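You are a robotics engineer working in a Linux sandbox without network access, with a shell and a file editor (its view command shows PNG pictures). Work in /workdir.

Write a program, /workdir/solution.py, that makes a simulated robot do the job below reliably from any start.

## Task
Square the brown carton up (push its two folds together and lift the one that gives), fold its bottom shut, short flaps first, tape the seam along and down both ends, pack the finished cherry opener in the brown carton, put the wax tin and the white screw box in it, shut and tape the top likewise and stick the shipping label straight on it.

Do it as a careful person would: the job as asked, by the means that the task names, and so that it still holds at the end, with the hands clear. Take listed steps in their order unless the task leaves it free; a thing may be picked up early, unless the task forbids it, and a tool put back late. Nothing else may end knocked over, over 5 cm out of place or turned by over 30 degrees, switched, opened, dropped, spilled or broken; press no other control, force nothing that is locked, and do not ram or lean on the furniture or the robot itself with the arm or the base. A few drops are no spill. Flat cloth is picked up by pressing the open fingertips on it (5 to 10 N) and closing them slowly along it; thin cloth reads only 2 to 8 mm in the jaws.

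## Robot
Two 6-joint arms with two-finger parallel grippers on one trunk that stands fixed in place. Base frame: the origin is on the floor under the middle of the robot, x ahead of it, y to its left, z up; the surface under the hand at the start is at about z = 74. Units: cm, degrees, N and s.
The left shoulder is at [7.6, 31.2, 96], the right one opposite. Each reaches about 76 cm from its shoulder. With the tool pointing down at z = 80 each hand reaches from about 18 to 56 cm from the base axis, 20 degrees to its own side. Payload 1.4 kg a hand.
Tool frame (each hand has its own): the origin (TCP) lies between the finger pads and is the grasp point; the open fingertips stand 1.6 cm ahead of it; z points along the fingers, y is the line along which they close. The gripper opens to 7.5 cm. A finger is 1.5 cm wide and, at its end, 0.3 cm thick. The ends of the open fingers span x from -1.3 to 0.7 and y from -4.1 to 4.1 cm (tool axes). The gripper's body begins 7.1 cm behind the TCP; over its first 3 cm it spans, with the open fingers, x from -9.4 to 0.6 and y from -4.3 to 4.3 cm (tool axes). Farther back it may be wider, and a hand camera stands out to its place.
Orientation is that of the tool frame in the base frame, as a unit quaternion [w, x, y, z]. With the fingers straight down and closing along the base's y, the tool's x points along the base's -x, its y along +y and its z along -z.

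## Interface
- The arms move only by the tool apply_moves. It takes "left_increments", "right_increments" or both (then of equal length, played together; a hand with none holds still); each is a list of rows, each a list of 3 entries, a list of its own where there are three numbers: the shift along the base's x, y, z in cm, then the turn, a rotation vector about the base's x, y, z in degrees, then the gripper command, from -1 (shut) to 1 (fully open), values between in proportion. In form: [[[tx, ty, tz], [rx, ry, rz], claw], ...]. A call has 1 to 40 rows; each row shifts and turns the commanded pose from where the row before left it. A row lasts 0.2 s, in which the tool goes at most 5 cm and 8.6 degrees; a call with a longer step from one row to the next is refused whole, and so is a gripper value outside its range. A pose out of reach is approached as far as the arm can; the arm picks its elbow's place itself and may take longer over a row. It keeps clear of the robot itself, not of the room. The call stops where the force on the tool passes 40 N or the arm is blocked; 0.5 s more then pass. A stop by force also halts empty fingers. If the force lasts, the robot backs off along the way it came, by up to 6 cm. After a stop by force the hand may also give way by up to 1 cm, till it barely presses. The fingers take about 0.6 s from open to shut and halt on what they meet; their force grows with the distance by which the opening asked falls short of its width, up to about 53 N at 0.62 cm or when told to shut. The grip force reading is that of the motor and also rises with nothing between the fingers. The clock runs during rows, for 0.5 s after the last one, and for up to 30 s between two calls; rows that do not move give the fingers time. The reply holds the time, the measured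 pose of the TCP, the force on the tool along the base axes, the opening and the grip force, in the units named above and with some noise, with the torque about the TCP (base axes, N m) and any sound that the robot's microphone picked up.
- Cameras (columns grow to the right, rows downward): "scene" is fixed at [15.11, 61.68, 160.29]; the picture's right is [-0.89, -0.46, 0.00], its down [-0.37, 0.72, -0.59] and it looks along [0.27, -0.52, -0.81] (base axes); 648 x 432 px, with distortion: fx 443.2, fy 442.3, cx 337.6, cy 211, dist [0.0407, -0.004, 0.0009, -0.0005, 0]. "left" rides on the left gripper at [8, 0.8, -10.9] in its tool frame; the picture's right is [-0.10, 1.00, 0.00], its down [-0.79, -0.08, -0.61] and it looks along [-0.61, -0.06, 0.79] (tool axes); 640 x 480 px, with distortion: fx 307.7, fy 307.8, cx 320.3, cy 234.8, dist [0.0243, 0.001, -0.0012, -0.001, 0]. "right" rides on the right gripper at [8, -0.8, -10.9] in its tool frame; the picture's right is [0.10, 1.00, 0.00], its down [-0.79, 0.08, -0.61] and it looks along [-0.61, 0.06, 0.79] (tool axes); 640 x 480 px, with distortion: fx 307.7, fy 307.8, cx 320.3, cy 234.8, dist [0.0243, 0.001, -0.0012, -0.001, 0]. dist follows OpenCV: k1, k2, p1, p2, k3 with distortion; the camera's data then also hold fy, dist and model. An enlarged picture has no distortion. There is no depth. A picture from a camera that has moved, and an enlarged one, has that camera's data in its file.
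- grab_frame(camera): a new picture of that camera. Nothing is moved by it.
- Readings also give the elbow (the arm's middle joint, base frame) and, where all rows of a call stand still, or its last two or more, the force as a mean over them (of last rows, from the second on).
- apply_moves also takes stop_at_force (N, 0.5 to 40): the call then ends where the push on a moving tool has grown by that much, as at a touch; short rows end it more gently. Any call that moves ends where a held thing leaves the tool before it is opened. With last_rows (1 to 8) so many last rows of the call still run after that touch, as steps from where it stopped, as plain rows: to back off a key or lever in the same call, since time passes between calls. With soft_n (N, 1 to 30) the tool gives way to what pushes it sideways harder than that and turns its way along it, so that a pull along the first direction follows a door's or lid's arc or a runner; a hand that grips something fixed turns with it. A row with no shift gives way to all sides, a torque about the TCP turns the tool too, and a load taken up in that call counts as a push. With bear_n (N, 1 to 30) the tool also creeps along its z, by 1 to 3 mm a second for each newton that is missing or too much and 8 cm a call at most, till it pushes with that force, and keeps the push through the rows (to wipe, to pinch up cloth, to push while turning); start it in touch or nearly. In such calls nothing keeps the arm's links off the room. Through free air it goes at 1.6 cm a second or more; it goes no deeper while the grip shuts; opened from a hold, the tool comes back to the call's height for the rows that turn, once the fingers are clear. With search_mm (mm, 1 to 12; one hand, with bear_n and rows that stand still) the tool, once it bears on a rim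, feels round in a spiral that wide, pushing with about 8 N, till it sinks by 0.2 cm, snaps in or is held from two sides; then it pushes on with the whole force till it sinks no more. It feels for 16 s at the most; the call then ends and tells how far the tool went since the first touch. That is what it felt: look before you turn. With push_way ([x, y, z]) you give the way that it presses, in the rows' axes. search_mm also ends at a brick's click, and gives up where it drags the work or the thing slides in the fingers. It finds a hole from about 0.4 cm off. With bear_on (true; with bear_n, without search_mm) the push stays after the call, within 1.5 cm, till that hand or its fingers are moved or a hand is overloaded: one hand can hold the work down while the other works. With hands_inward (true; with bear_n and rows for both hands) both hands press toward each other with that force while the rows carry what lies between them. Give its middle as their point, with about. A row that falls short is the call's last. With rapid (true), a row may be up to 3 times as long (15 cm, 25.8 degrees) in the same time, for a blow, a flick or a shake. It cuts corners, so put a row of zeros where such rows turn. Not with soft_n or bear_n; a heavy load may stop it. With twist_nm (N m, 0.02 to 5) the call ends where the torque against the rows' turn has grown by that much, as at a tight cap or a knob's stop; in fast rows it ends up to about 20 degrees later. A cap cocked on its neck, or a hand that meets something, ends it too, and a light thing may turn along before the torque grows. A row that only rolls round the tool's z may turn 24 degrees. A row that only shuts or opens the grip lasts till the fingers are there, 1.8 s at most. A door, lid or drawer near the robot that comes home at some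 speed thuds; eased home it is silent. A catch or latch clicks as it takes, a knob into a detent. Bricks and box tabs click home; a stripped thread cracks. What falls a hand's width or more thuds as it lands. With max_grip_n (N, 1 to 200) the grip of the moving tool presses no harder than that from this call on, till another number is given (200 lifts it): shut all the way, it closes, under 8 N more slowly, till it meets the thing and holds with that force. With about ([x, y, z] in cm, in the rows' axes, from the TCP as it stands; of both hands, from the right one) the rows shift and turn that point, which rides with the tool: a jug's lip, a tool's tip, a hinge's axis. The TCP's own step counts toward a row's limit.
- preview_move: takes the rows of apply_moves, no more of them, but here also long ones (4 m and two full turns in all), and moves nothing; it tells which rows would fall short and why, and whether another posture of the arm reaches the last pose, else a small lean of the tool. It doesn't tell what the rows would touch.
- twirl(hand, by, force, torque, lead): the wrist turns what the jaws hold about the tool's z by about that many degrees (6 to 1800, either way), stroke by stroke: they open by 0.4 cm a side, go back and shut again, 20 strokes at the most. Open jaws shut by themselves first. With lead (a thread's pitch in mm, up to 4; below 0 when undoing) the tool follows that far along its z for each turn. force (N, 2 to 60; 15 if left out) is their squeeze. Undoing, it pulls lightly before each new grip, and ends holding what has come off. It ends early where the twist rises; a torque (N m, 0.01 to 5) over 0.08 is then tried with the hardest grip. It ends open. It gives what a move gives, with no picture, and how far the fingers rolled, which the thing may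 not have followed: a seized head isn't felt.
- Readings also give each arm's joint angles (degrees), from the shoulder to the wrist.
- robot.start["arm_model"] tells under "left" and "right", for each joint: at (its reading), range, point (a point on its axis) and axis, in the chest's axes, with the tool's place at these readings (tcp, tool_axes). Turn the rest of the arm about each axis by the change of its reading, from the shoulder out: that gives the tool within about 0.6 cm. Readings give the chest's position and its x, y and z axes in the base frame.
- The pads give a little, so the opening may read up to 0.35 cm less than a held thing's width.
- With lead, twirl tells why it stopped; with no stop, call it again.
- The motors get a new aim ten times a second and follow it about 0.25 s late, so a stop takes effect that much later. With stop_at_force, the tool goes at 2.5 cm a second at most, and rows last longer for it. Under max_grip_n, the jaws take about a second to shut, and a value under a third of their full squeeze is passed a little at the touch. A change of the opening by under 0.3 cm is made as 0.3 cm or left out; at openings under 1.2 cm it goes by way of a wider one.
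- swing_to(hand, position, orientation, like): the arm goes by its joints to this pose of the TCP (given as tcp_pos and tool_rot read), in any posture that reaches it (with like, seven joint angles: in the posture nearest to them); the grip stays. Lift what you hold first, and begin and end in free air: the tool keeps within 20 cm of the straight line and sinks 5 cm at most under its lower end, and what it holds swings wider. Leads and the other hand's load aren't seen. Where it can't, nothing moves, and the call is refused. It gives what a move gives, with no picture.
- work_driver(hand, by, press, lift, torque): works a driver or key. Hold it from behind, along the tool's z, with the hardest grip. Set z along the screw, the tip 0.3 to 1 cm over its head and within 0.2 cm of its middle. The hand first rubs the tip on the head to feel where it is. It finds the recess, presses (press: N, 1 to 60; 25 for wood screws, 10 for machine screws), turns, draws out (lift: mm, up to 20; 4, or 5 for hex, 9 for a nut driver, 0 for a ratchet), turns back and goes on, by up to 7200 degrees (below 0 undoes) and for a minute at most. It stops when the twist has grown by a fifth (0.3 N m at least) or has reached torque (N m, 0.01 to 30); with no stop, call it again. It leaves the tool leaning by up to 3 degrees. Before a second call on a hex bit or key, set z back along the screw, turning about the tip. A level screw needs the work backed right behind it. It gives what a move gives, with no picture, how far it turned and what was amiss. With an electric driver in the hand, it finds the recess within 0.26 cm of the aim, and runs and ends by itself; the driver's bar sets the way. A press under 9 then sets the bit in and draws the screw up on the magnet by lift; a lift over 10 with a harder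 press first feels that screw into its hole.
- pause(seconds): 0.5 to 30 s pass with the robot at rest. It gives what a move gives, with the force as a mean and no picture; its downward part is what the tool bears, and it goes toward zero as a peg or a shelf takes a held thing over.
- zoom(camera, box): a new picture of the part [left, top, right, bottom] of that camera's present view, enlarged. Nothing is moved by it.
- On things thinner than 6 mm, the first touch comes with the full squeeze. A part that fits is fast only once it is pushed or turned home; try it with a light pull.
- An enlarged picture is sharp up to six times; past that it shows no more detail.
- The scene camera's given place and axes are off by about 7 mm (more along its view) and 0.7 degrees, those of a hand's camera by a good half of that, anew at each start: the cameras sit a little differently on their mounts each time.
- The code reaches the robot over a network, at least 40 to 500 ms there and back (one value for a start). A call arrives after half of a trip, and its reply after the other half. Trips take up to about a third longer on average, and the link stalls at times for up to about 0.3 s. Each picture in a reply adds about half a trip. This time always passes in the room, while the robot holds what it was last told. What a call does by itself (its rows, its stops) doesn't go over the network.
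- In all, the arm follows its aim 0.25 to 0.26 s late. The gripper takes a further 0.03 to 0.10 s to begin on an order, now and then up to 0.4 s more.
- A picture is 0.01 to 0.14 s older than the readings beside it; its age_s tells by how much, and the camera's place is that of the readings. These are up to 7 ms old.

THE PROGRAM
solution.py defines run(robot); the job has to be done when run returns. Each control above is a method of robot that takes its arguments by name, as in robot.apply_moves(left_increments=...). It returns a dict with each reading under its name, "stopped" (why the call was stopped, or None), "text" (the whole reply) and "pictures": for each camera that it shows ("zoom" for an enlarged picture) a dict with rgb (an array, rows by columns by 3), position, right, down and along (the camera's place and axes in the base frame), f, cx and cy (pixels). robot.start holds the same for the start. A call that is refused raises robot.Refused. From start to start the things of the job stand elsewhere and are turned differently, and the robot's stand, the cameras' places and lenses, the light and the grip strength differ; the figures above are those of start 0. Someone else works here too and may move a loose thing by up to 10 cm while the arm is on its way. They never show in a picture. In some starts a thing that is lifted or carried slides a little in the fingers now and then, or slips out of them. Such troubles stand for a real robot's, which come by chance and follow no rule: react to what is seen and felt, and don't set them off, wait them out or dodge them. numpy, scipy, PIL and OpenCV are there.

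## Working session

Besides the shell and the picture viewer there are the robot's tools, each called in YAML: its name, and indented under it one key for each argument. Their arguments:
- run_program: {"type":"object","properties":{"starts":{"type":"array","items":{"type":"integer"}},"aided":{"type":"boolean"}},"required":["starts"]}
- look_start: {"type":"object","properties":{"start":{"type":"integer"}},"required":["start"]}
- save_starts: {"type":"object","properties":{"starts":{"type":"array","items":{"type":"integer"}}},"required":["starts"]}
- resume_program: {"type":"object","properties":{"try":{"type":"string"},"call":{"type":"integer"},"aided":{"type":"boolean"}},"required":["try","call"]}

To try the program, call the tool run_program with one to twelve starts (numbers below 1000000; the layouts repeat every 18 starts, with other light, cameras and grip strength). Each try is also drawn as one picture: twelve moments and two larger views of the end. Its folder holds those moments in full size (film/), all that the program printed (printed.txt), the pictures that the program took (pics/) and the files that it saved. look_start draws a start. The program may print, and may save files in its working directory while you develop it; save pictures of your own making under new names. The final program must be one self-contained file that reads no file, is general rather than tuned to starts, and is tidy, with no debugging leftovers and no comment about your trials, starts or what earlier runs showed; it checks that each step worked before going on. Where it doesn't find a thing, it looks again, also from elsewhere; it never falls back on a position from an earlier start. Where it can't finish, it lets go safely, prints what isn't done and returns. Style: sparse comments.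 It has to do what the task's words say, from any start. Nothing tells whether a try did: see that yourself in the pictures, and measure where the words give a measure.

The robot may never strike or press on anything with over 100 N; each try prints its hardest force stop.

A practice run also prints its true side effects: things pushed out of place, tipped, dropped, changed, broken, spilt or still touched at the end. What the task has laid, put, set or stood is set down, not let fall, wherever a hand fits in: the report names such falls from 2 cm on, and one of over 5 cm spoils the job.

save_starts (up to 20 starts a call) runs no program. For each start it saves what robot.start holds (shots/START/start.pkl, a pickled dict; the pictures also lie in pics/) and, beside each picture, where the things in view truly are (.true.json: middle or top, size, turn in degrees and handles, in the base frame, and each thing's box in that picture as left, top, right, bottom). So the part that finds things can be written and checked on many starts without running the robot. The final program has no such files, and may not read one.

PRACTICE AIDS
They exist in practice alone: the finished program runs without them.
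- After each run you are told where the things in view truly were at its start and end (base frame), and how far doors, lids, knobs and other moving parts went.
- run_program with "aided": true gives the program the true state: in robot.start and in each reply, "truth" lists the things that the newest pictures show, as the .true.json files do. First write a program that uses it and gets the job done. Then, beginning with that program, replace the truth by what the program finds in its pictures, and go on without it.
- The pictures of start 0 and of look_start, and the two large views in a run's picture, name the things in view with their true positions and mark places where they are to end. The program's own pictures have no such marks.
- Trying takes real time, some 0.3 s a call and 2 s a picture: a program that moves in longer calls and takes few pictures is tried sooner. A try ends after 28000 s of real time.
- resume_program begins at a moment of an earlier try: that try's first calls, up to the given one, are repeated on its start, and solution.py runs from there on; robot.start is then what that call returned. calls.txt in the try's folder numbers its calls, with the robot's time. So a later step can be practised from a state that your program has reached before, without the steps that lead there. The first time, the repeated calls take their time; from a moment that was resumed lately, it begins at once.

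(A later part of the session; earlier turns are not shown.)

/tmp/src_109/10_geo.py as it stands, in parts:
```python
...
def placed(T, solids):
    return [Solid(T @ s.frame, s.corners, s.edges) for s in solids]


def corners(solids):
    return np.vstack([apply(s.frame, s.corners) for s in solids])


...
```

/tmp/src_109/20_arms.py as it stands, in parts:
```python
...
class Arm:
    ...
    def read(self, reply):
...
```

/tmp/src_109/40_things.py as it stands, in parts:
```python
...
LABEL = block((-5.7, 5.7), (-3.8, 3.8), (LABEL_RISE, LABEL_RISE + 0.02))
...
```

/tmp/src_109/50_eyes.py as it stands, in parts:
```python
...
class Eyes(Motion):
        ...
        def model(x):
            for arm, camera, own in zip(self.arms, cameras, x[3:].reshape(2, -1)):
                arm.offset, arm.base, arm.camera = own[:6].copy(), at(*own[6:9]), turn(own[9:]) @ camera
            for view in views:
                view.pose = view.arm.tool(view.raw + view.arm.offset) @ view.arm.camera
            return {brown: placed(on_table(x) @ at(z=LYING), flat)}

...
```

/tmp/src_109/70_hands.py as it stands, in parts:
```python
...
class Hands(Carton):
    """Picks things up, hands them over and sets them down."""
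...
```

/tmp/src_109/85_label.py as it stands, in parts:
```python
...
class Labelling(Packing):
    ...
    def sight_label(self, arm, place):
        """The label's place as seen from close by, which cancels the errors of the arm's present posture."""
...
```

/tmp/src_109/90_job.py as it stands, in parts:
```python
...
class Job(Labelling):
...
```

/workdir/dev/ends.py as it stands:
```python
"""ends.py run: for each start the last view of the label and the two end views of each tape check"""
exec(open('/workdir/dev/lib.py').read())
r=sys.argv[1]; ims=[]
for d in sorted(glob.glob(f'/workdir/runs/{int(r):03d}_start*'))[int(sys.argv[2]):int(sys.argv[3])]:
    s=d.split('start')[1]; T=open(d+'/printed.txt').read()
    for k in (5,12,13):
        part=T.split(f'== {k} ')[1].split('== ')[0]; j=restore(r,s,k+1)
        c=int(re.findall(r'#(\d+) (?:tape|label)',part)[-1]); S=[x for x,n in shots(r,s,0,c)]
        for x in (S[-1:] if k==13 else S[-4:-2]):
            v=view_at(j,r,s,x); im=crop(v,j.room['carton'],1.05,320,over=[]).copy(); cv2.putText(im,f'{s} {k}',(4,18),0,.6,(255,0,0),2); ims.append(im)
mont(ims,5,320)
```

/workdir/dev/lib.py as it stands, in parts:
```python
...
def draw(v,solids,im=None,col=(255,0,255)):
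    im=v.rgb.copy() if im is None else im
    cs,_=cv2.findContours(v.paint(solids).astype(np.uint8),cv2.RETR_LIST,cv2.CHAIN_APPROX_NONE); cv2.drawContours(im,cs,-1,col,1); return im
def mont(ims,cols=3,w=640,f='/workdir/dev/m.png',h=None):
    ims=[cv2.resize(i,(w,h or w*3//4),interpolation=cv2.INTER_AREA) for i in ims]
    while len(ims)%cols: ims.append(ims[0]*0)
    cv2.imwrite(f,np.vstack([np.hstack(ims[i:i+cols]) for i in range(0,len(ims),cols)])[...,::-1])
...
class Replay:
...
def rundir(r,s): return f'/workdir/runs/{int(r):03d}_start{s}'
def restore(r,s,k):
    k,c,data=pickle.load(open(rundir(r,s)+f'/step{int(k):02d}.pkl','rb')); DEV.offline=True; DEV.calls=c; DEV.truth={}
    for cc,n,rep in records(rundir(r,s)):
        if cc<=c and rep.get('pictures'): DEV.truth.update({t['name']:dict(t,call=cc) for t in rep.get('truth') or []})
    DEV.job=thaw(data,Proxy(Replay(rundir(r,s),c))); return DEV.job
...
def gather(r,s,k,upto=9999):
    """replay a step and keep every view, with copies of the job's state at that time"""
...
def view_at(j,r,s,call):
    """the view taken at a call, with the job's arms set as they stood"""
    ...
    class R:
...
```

View /tmp/m1.png

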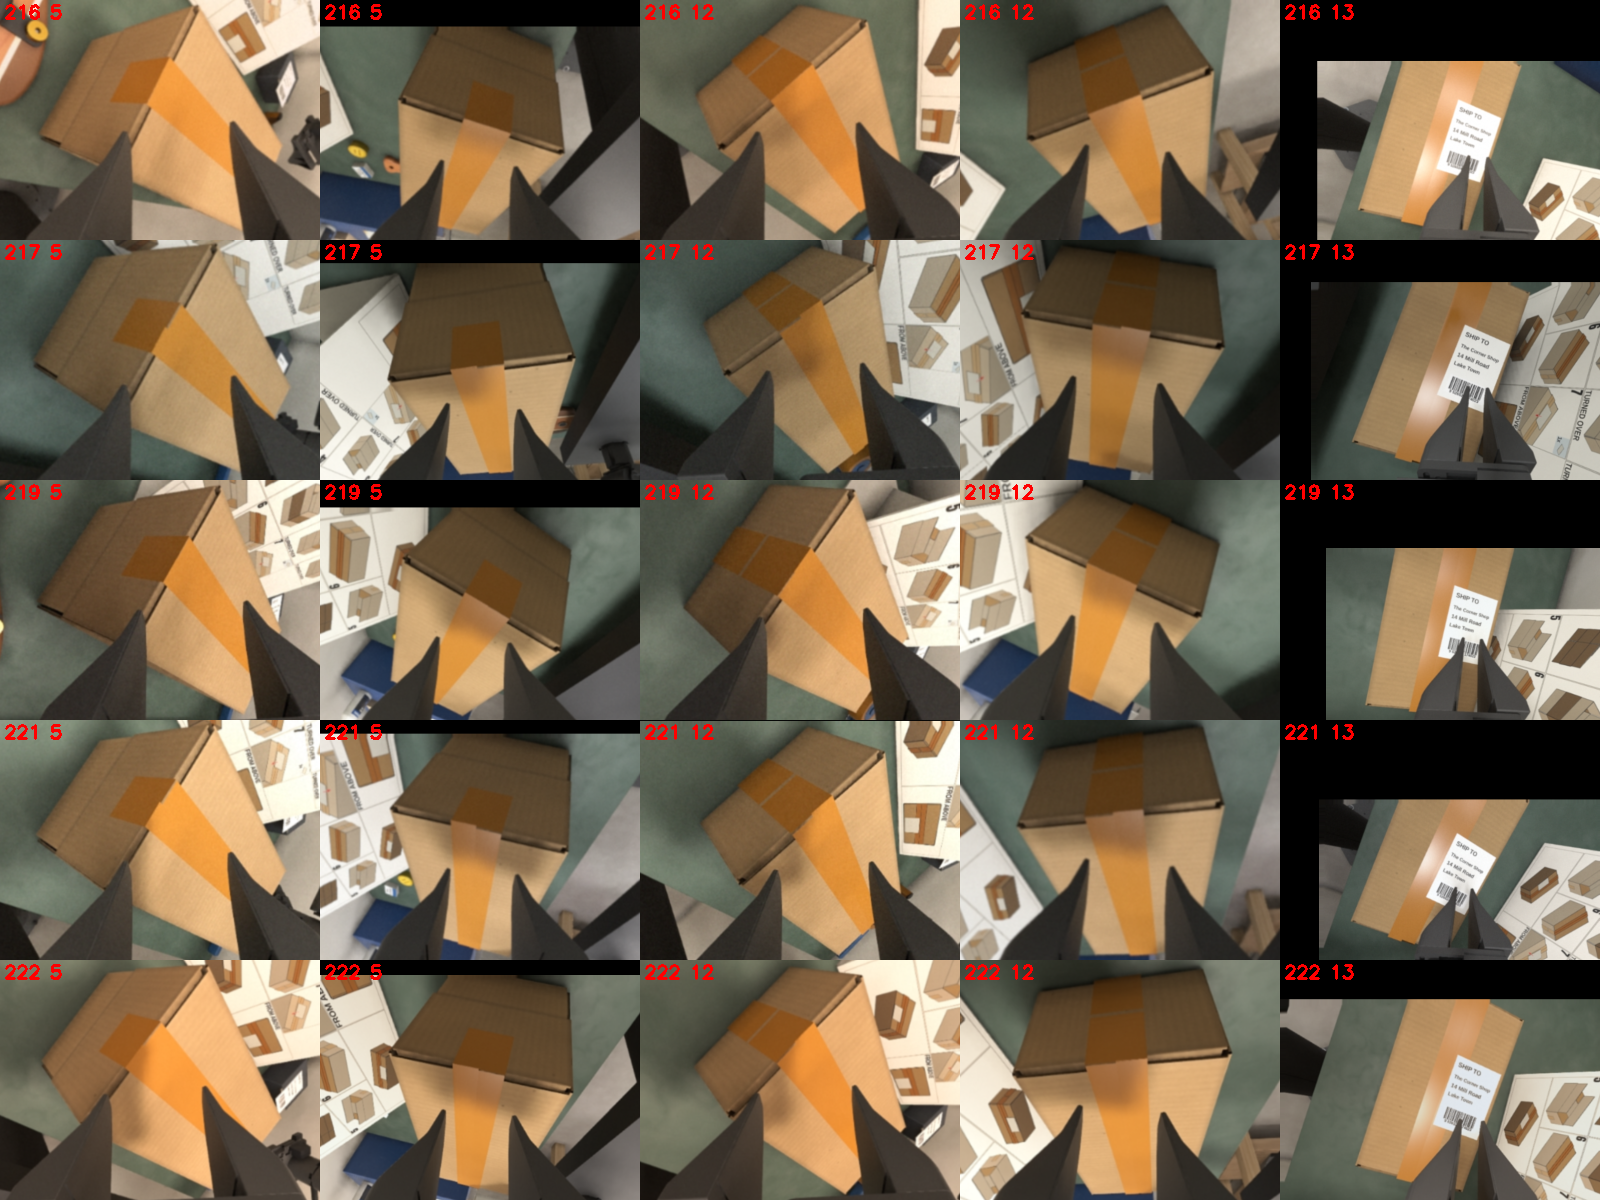

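View /workdir/dev/m.png

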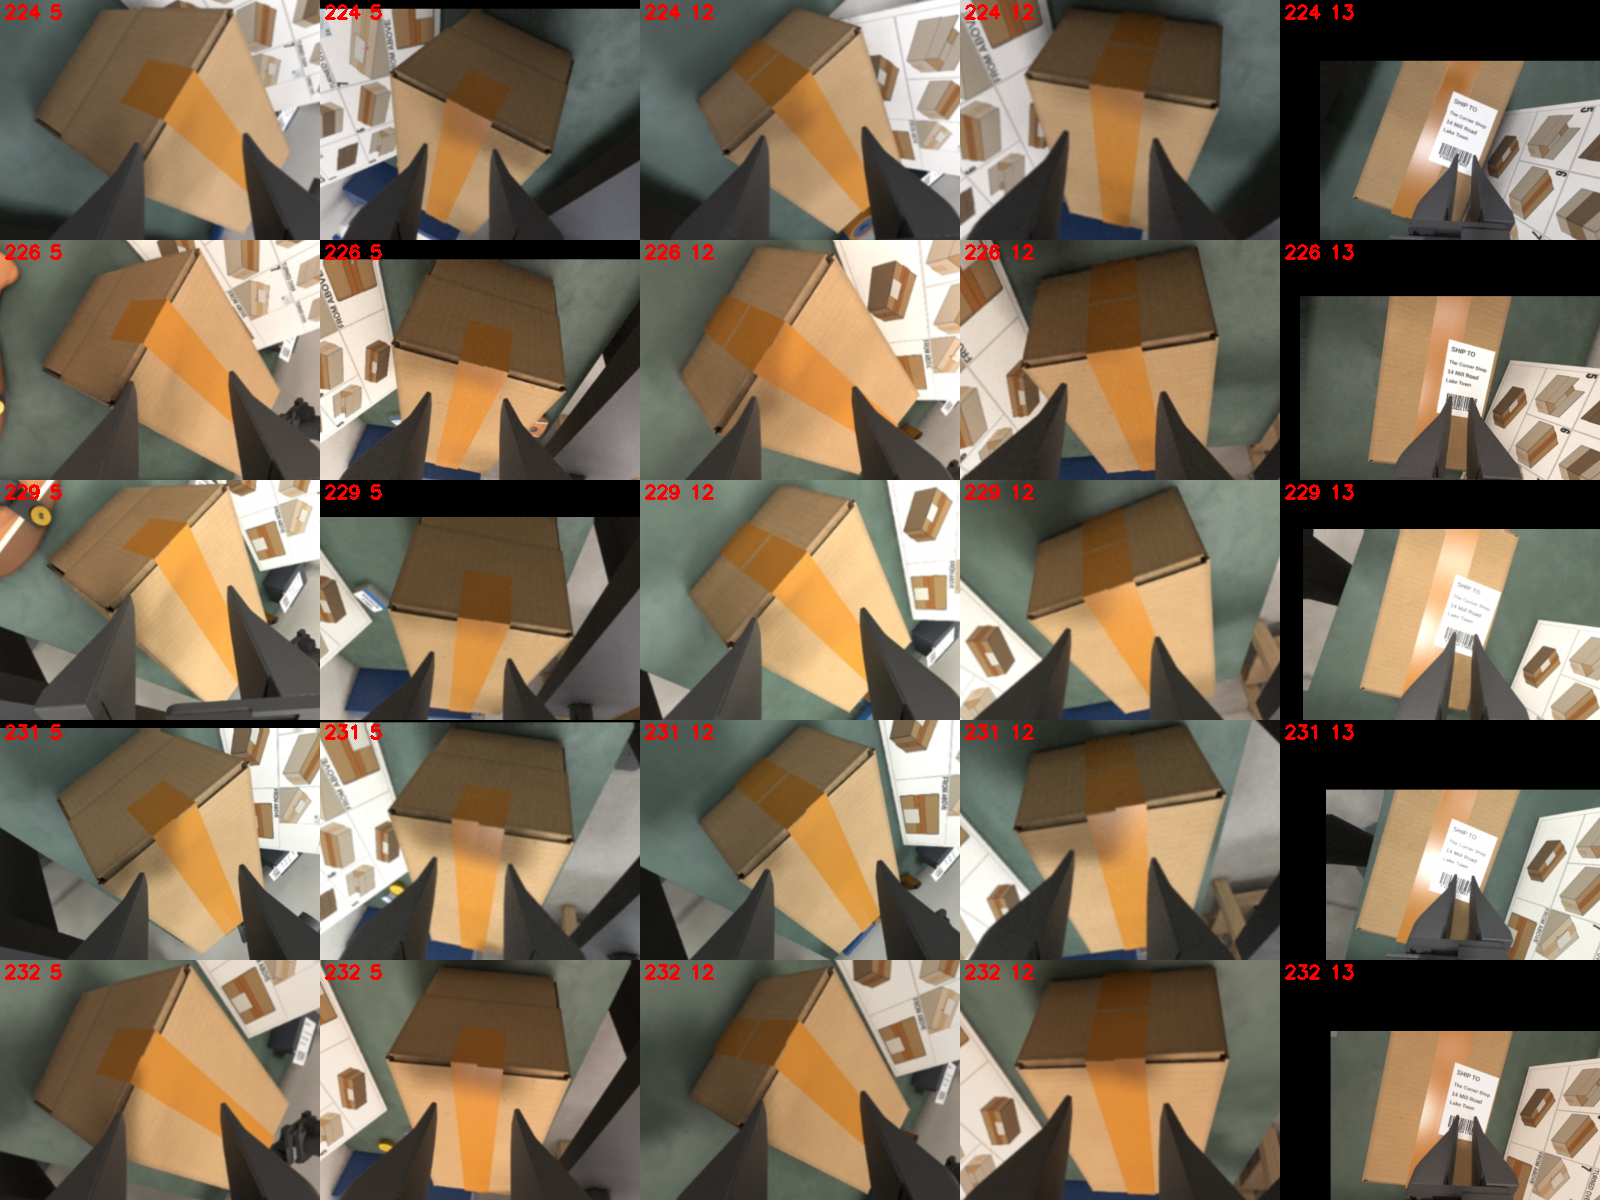

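```bash
cd /workdir; cat > /tmp/a.py <<'E'
exec(open('/workdir/dev/lib.py').read())
ims=[]
for s,cs in ((216,[708,735]),(221,[785,788])):
    j=restore(109,s,14); j.failures=2; pl=j.place['label']
    for c in cs:
        v=view_at(j,109,s,c); j.snap=lambda a: v; pl=j.sight_label(j.right,pl); im=v.rgb.copy(); im[v.hidden]//=2; ims.append(draw(v,placed(pl,[LABEL]),im))
mont(ims,2,600)
E
dev/py /tmp/a.py; cat > /tmp/b.py <<'E'
exec(open('/workdir/dev/lib.py').read())
def see_load(self, arm, views, old=Job.see_load):
    load,hand=arm.load,arm.pose; R=[]; global fit; keep=fit
    def f(views,model,*a,**k):
        x,m=keep(views,model,*a,**k); R.append((m,corners(sum(model(x).values(),[])))); return x,0
    fit=f
    try: Hands.see_load(self,arm,views)
    except Slipped: pass
    fit=keep; old(self,arm,views)
    d=[norm(c-R[0][1],axis=1).max() for m,c in R]; far=[m for (m,c),e in zip(R,d) if e>2.5]
    OUT.append(f'{load.name[0]}{arm.name[0]}{len(views)}:{R[0][0]*100:.0f}/{max(far+[0])*100:.0f}')
Job.see_load=see_load
for s in sys.argv[1:]:
    OUT=[]
    for k in (5,7,12,13):
        try: gather(109,s,k,pickle.load(open(rundir(109,s)+f'/step{k+1:02d}.pkl','rb'))[1])
        except Exception as e: OUT.append(repr(e)[:40])
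    print(s,*OUT,flush=True)
E
SRC=/tmp/src_109 dev/py /tmp/b.py 216 217 219 221 222 > /tmp/o1 2>&1 & SRC=/tmp/src_109 dev/py /tmp/b.py 224 226 229 231 232 > /tmp/o2 2>&1; wait; cat /tmp/o1 /tmp/o2 | cut -c1-260
```

```text
#708 sight [-0. 0. 0.] -0.0 m0.30
#735 sight [-0.1 -0.1 -0.2] 0.0 m0.40
#785 sight [0. 0. 0.] 0.0 m0.40
#788 sight [0. 0. 0.] 0.0 m0.40
216 gr1:84/83 gl2:60/10 gl1:76/65 gr2:65/24 gr1:101/101 gl1:69/56 ol1:84/82 gr1:93/90 gl2:51/21 gl1:82/72 gr2:65/33 gr1:97/97 gl1:65/51 lr1:103/65
217 gr1:100/100 gl2:67/37 gl1:80/52 gr2:67/29 gr1:100/101 gl1:81/58 ol1:82/80 gr1:88/86 gl2:58/31 gl1:83/60 gr2:77/33 gr1:100/100 gl1:70/63 lr1:93/55
219 gr1:84/91 gl2:59/14 gl1:80/52 gr2:69/20 gr1:100/100 gl1:76/59 ol1:88/88 gr1:88/95 gl2:61/30 gl1:78/54 gr2:71/32 gr1:101/100 gl1:74/56 lr1:80/59
221 gr1:100/100 gl2:57/23 gl1:81/58 gr2:50/20 gr1:100/101 gl1:83/75 ol1:84/80 gr1:85/85 gl2:62/36 gl1:72/40 gr1:100/100 gl2:61/22 gl1:87/62 gr2:55/20 gr1:100/97 gl1:82/72 lr1:101/61
222 gr1:104/101 gl2:60/20 gl1:71/56 gr2:65/31 gr1:101/101 gl1:74/56 ol1:88/83 gr1:79/79 gl2:52/25 gl1:74/67 gr2:62/27 gr1:100/101 gl1:60/61 lr1:100/59
224 gr1:96/93 gl2:59/21 gl1:79/50 gr2:66/34 gr1:96/92 gl1:83/58 ol1:88/86 gr1:100/101 gl2:49/20 gl1:76/70 gr2:68/34 gr1:100/101 gl1:82/60 lr1:101/57
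226 gr1:88/85 gl2:58/16 gl1:69/59 gr2:66/35 gr1:104/104 gl1:83/79 ol1:87/82 gr1:82/79 gl2:59/29 gl1:72/51 gr2:71/27 gr1:104/103 gl1:74/56 lr1:101/61
229 gr1:100/100 gl2:59/23 gl1:79/57 gr2:60/31 gr1:101/100 gl1:72/55 ol1:88/86 gr1:98/98 gl2:43/28 gl1:80/64 gr2:65/30 gr1:101/102 gl1:84/66 lr1:100/48
231 gr1:88/88 gl2:57/21 gl1:86/65 gr2:62/17 gr1:100/100 gl1:74/51 ol1:84/81 gr1:94/93 gl2:55/29 gl1:82/62 gr2:64/26 gr1:100/101 gl1:80/62 lr1:101/61
232 gr1:100/105 gl2:64/24 gl1:76/68 gr2:63/19 gr1:102/103 gl1:80/51 ol1:87/83 gr1:86/88 gl2:57/33 gl1:72/59 gr2:71/25 gr1:102/103 gl1:74/54 lr1:101/74
```

View /workdir/dev/m.png

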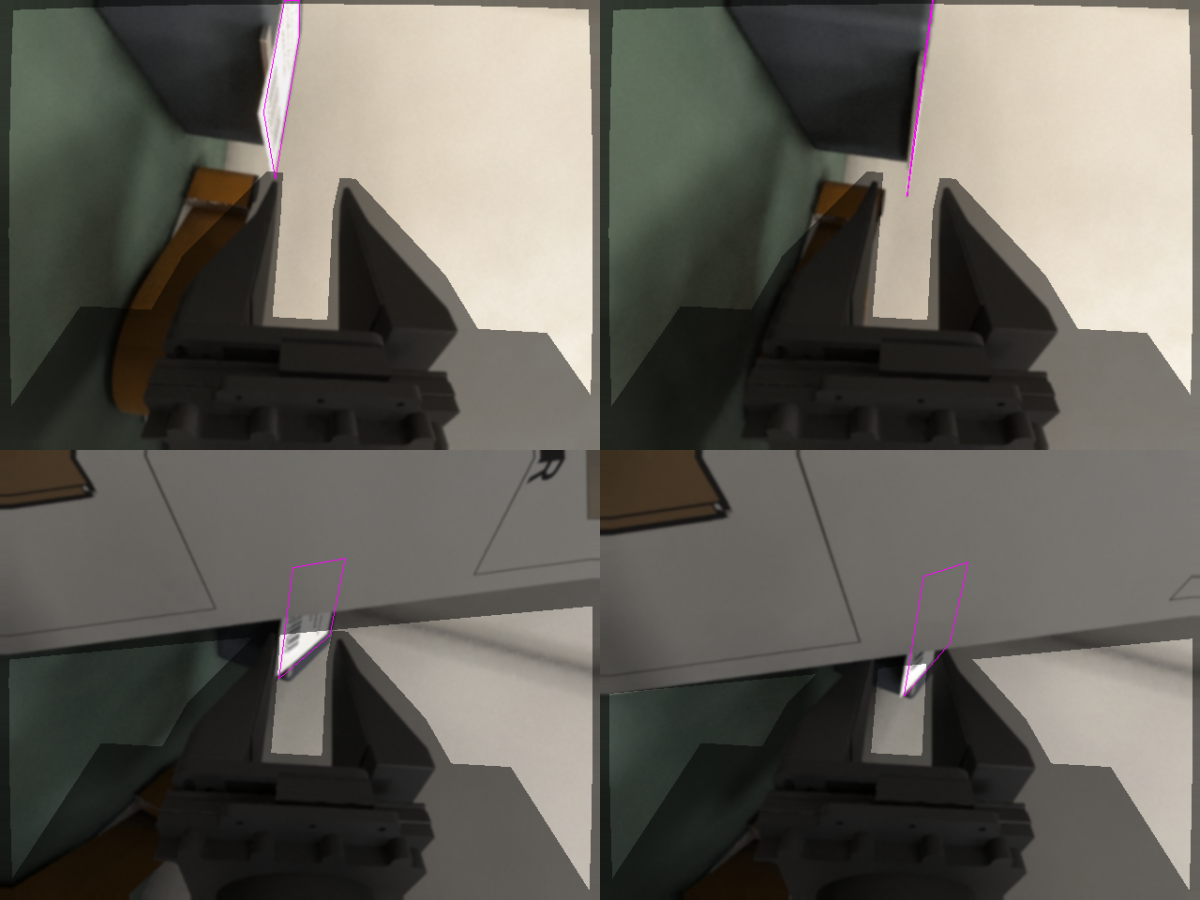

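```bash
cd /workdir; ls src dev; wc -l src/*; cat dev/build.py
```

```text
dev:
blk.py
blk2.py
blk3.py
blk4.py
both
build.py
c1.py
c2.py
c3.py
c4.py
cases.py
ckpt.py
coll.py
com.py
cs.py
d1.py
dbg.py
dg
dry.py
ed.py
ends.py
fm.py
gunh.py
harvest.py
hooks.py
kin.py
last.sh
lay.py
lib.py
m.png
mk.py
mock.py
mont.py
mot.py
mv.py
ov.py
pr
probes.py
py
rep.py
scenes0.png
scenes1.png
t.py
t2.py
t3.py
t5.py
t6.py
t7.py
t8.py
tipcheck.py
tips.py
truth0.json
truth1.json
truth10.json
truth11.json
truth13.json
truth15.json
truth16.json
truth2.json
truth3.json
truth4.json
truth5.json
truth7.json
tx.py
vdbg.py
vis.py
why.py
x.py
x2.py
x3.py
x4.py
x5.py

src:
10_geo.py
20_arms.py
30_vision.py
40_things.py
50_eyes.py
60_carton.py
70_hands.py
75_tape.py
80_pack.py
85_label.py
90_job.py
   147 src/10_geo.py
   393 src/20_arms.py
   183 src/30_vision.py
   110 src/40_things.py
   195 src/50_eyes.py
   375 src/60_carton.py
   155 src/70_hands.py
   250 src/75_tape.py
   139 src/80_pack.py
   101 src/85_label.py
    81 src/90_job.py
  2129 total
"""build.py [final] [extra.py ...] [from=RUN:START:STEP] [stop=K] [v]"""
import sys,glob,pickle,base64,zlib,os
src=''.join(open(f).read() for f in sorted(glob.glob('/workdir/src/[0-9]*.py')))
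A=sys.argv[1:]
if 'final' not in A:
    src="import os; os.environ['OPENBLAS_NUM_THREADS']='1'; "+src+open('/workdir/dev/hooks.py').read()
    if os.path.exists('/workdir/dev/probes.py'): src+=open('/workdir/dev/probes.py').read()
    for a in A:
        if a.endswith('.py'): src+=open('/workdir/dev/'+a).read()
        if a=='v': src+='DEV.verbose=True\n'
        if a.startswith('stop='): src+=f'DEV.stop={a[5:]}\n'
        if a.startswith('from='):
            r,s,k=a[5:].split(':'); d=f'{int(r):03d}_start{s}'; st=pickle.load(open(f'/workdir/runs/{d}/step{int(k):02d}.pkl','rb'))
            src+=f'DEV.resume=pickle.loads(zlib.decompress(base64.b64decode({base64.b64encode(zlib.compress(pickle.dumps(st)))!r})))\n'; print('resume',d,'call',st[1])
compile(src,'s','exec'); open('/workdir/solution.py','w').write(src); print(len(src.splitlines()),'lines')
import subprocess
r=subprocess.run(['/workdir/dev/py','-c','''
import runpy,ast,builtins
G=runpy.run_path("/workdir/solution.py"); T=ast.parse(open("/workdir/solution.py").read())
N=list(ast.walk(T))
known=set(G)|set(dir(builtins))|{n.id for n in N if isinstance(n,ast.Name) and not isinstance(n.ctx,ast.Load)}|{n.arg for n in N if isinstance(n,ast.arg)}|{getattr(n,"name",0) for n in N}
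bad={n.id for n in N if isinstance(n,ast.Name)}-known
A={n.attr for n in N if isinstance(n,ast.Attribute) and isinstance(n.ctx,ast.Store)}|set(dir(G["Job"]))|set(dir(G["Arm"]))|set(dir(G["View"]))
bad|={n.attr for n in N if isinstance(n,ast.Attribute) and getattr(n.value,"id",0) in("self","arm")}-A
if bad: print("UNDEFINED",bad)
'''],capture_output=True,text=True); print((r.stdout+r.stderr)[-600:],end='')
```

```bash
cd /workdir; cat src/85_label.py
```

```text
# ---------------------------------------------------------------- labelling

PINCHED, STIFF_END, DROOP = -4.1, -2.1, 12
LABEL_SPOT = at(WIDE / 4 + 0.1, 0, BOARD / 2 - LABEL_RISE) @ rz(90)


def label_grips(aside, askew, roll, pitch=0, droop=DROOP):
    return at(PINCHED, aside, LABEL_RISE) @ ry(-droop) @ rz(askew) @ ry(90 + pitch) @ rz(roll) @ BY_TIP


class Labelling(Packing):
    """The right hand pinches the label where it stands out of its feeder and lays it on; the left presses it down."""

    def label_ways(self, grips):
        """For each grip and slope, the way that sets the free edge on the carton and lowers the pinched end; and the slopes' costs."""
        slopes = np.arange(24, 70, 6)[:, None]
        now = slopes + (10 - slopes) * vec(0, 0, 0, 0.5, 1)
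        bent = at(5.7, 0, LABEL_RISE + vec(5, 1.5, 0, 0, 0)) @ ry(now) @ at(PINCHED - 5.7) @ ry(slopes - now) @ at(-PINCHED, 0, -LABEL_RISE)
        return self.mouth @ LABEL_SPOT @ bent @ grips[..., None, None, :, :], slopes[:, 0] / 60

    def sight_label(self, arm, place):
        """The label's place as seen from close by, which cancels the errors of the arm's present posture."""
        view, pinch = self.snap(arm), at(PINCHED, 0, LABEL_RISE)
        view.hidden |= view.paint(looks("leaflet", self.place["leaflet"])[white], 5)
        if not view.sees(apply(place @ pinch, vec(0, [0, 2], 0))).all():
            return place
        x, match = fit([view], lambda x: {white: placed(place @ pinch @ at(*x[:3]) @ turn(x[3:]) @ inv(pinch), [LABEL])},
                       np.zeros(6), (1, 1, 1, 2, 2, 2), (36, 24, 16, 10, 6, 4, 3))
        if match < 0.4 and self.failures < 2:
            raise Trouble("the label is not where it was")
        return place if match < 0.4 else place @ pinch @ at(*x[:3]) @ rz(x[5]) @ inv(pinch)

    def take_label(self, arm):
        """The lower finger goes under the label's end and lifts it to the hand's own slant before the fingers shut."""
        place = self.find("label", arm)
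        self.room["feeder"] = placed(place, [FEEDER])
        pinch = grid((-2, 0, 2), np.arange(-80, 41, 10), (-90, 90))
        laying, cost = self.label_ways(label_grips(*pinch))
        merit = (merit_of(self.rate(arm, laying[:, :, ::4], 1, skip=("arms",), width=0, touch=("carton",)).min(2)) - cost).max(1)
        pitch, rise = grid(np.arange(0, 41, 5), np.arange(0, 31, 10))
        grips = label_grips(*pinch, pitch[:, None], -rise[:, None])
        bend, twist = grips[..., 0, 1] / grips[..., 2, 1], grips[..., 1, 1] / grips[..., 2, 1]
        ways = at([-4, -2.8, 0, 0.1], 0, vec(2.5, 0, -0.1, (STIFF_END - PINCHED) * bend.ravel())) @ grips.reshape(-1, 1, 4, 4)
        cost = np.abs(pinch[0]) / 10 + np.abs(pinch[1]) / 100 + 1.3 * bend ** 2 + 3 * twist ** 2 - merit
        k = self.choose(arm, place @ ways, cost.ravel(), width=3.3, skip=("label", "arms"), touch=("feeder",), room=1.5)
        self.travel(arm, place @ ways[k], 3.3)
        for pose in ways[k, 1:3]:
            self.settle(arm)
            place = self.sight_label(arm, place)
            self.move(arm.way(place @ pose), step=0.7)
        self.move(arm.way(place @ ways[k, 3]), step=0.4)
        self.grasp(arm, "label")
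        self.hold(arm, "label", label_grips(*pinch)[k % len(merit)])
        self.move(arm.way(at(*along(place, vec([-1.5, -3], 0, [3, 10])).T) @ arm.goal), step=0.7)

    def presser_poses(self, ys, ups):
        return self.mouth @ at(LABEL_SPOT[0, 3], ys, ups) @ lean(self.left, 90, 30)

    def press_label(self, y):
        self.move(self.left.way(self.presser_poses(y, [2.5, 0.5, 0.3]), np.outer([0, 1, 8], -EZ)), step=0.8)

    def lay_label(self, arm):
        ways, cost = self.label_ways(inv(arm.load.pose))
        k = self.choose(arm, ways, cost, skip=("arms",), touch=("carton",), room=1)
        self.travel(arm, ways[k])
        self.settle(arm)
        self.see_load(arm, [self.look(self.left, corners(placed(arm.pose @ arm.load.pose, [LABEL])), (22, 30), vec(0, 0.5, 1), 20)])
        way = self.label_ways(inv(arm.load.pose))[0][k]
        self.travel(self.left, self.presser_poses(8, 4), 4)
        self.move(arm.way(way[:2], point=apply(arm.load.pose, vec(5.7, 0, LABEL_RISE))), step=1)
        self.settle(*self.arms, within=0.2)
        arm.load = None
        self.move(arm.way(way[2:]), step=0.5)
        self.press_label(4.2)
        self.grip(arm, 1.5)
        back = -unit(arm.goal[:3, 2] * (1, 1, 0) + EY)
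        self.move(arm.way(at(*vec(5 * back, 8 * back + 4 * EZ)) @ arm.goal), step=0.7)
        self.shift(self.left, 3 * EZ)

    def see_label(self):
        """Whether the label lies straight on the carton's top."""
        spot = self.mouth @ LABEL_SPOT
        view = self.look(self.right, corners(placed(spot, [LABEL])), (22, 32), skip=("carton",))
        x, match = fit([view], lambda x: {white: placed(spot @ at(*x[:2]) @ rz(x[2]), [LABEL])}, (0, 0, 0), (2, 2, 10), (40, 24, 12, 6, 4))
        return match > 0.5 and abs(x[2]) < 10

    def stick_label(self):
        self.see_carton()
        if "label" in self.room or not (self.right.load or self.see_label()):
            self.take_label(self.right)
        if self.right.load:
            self.lay_label(self.right)
        self.travel(self.left, self.presser_poses(4.2, 3.3), 4)
        for y in np.linspace(4.2, -4.6, 5):
            self.press_label(y)
            self.shift(self.left, 2.5 * EZ)
        self.rest(self.left)
        if not self.see_label():
            raise Trouble("the label is not straight on the carton")
```

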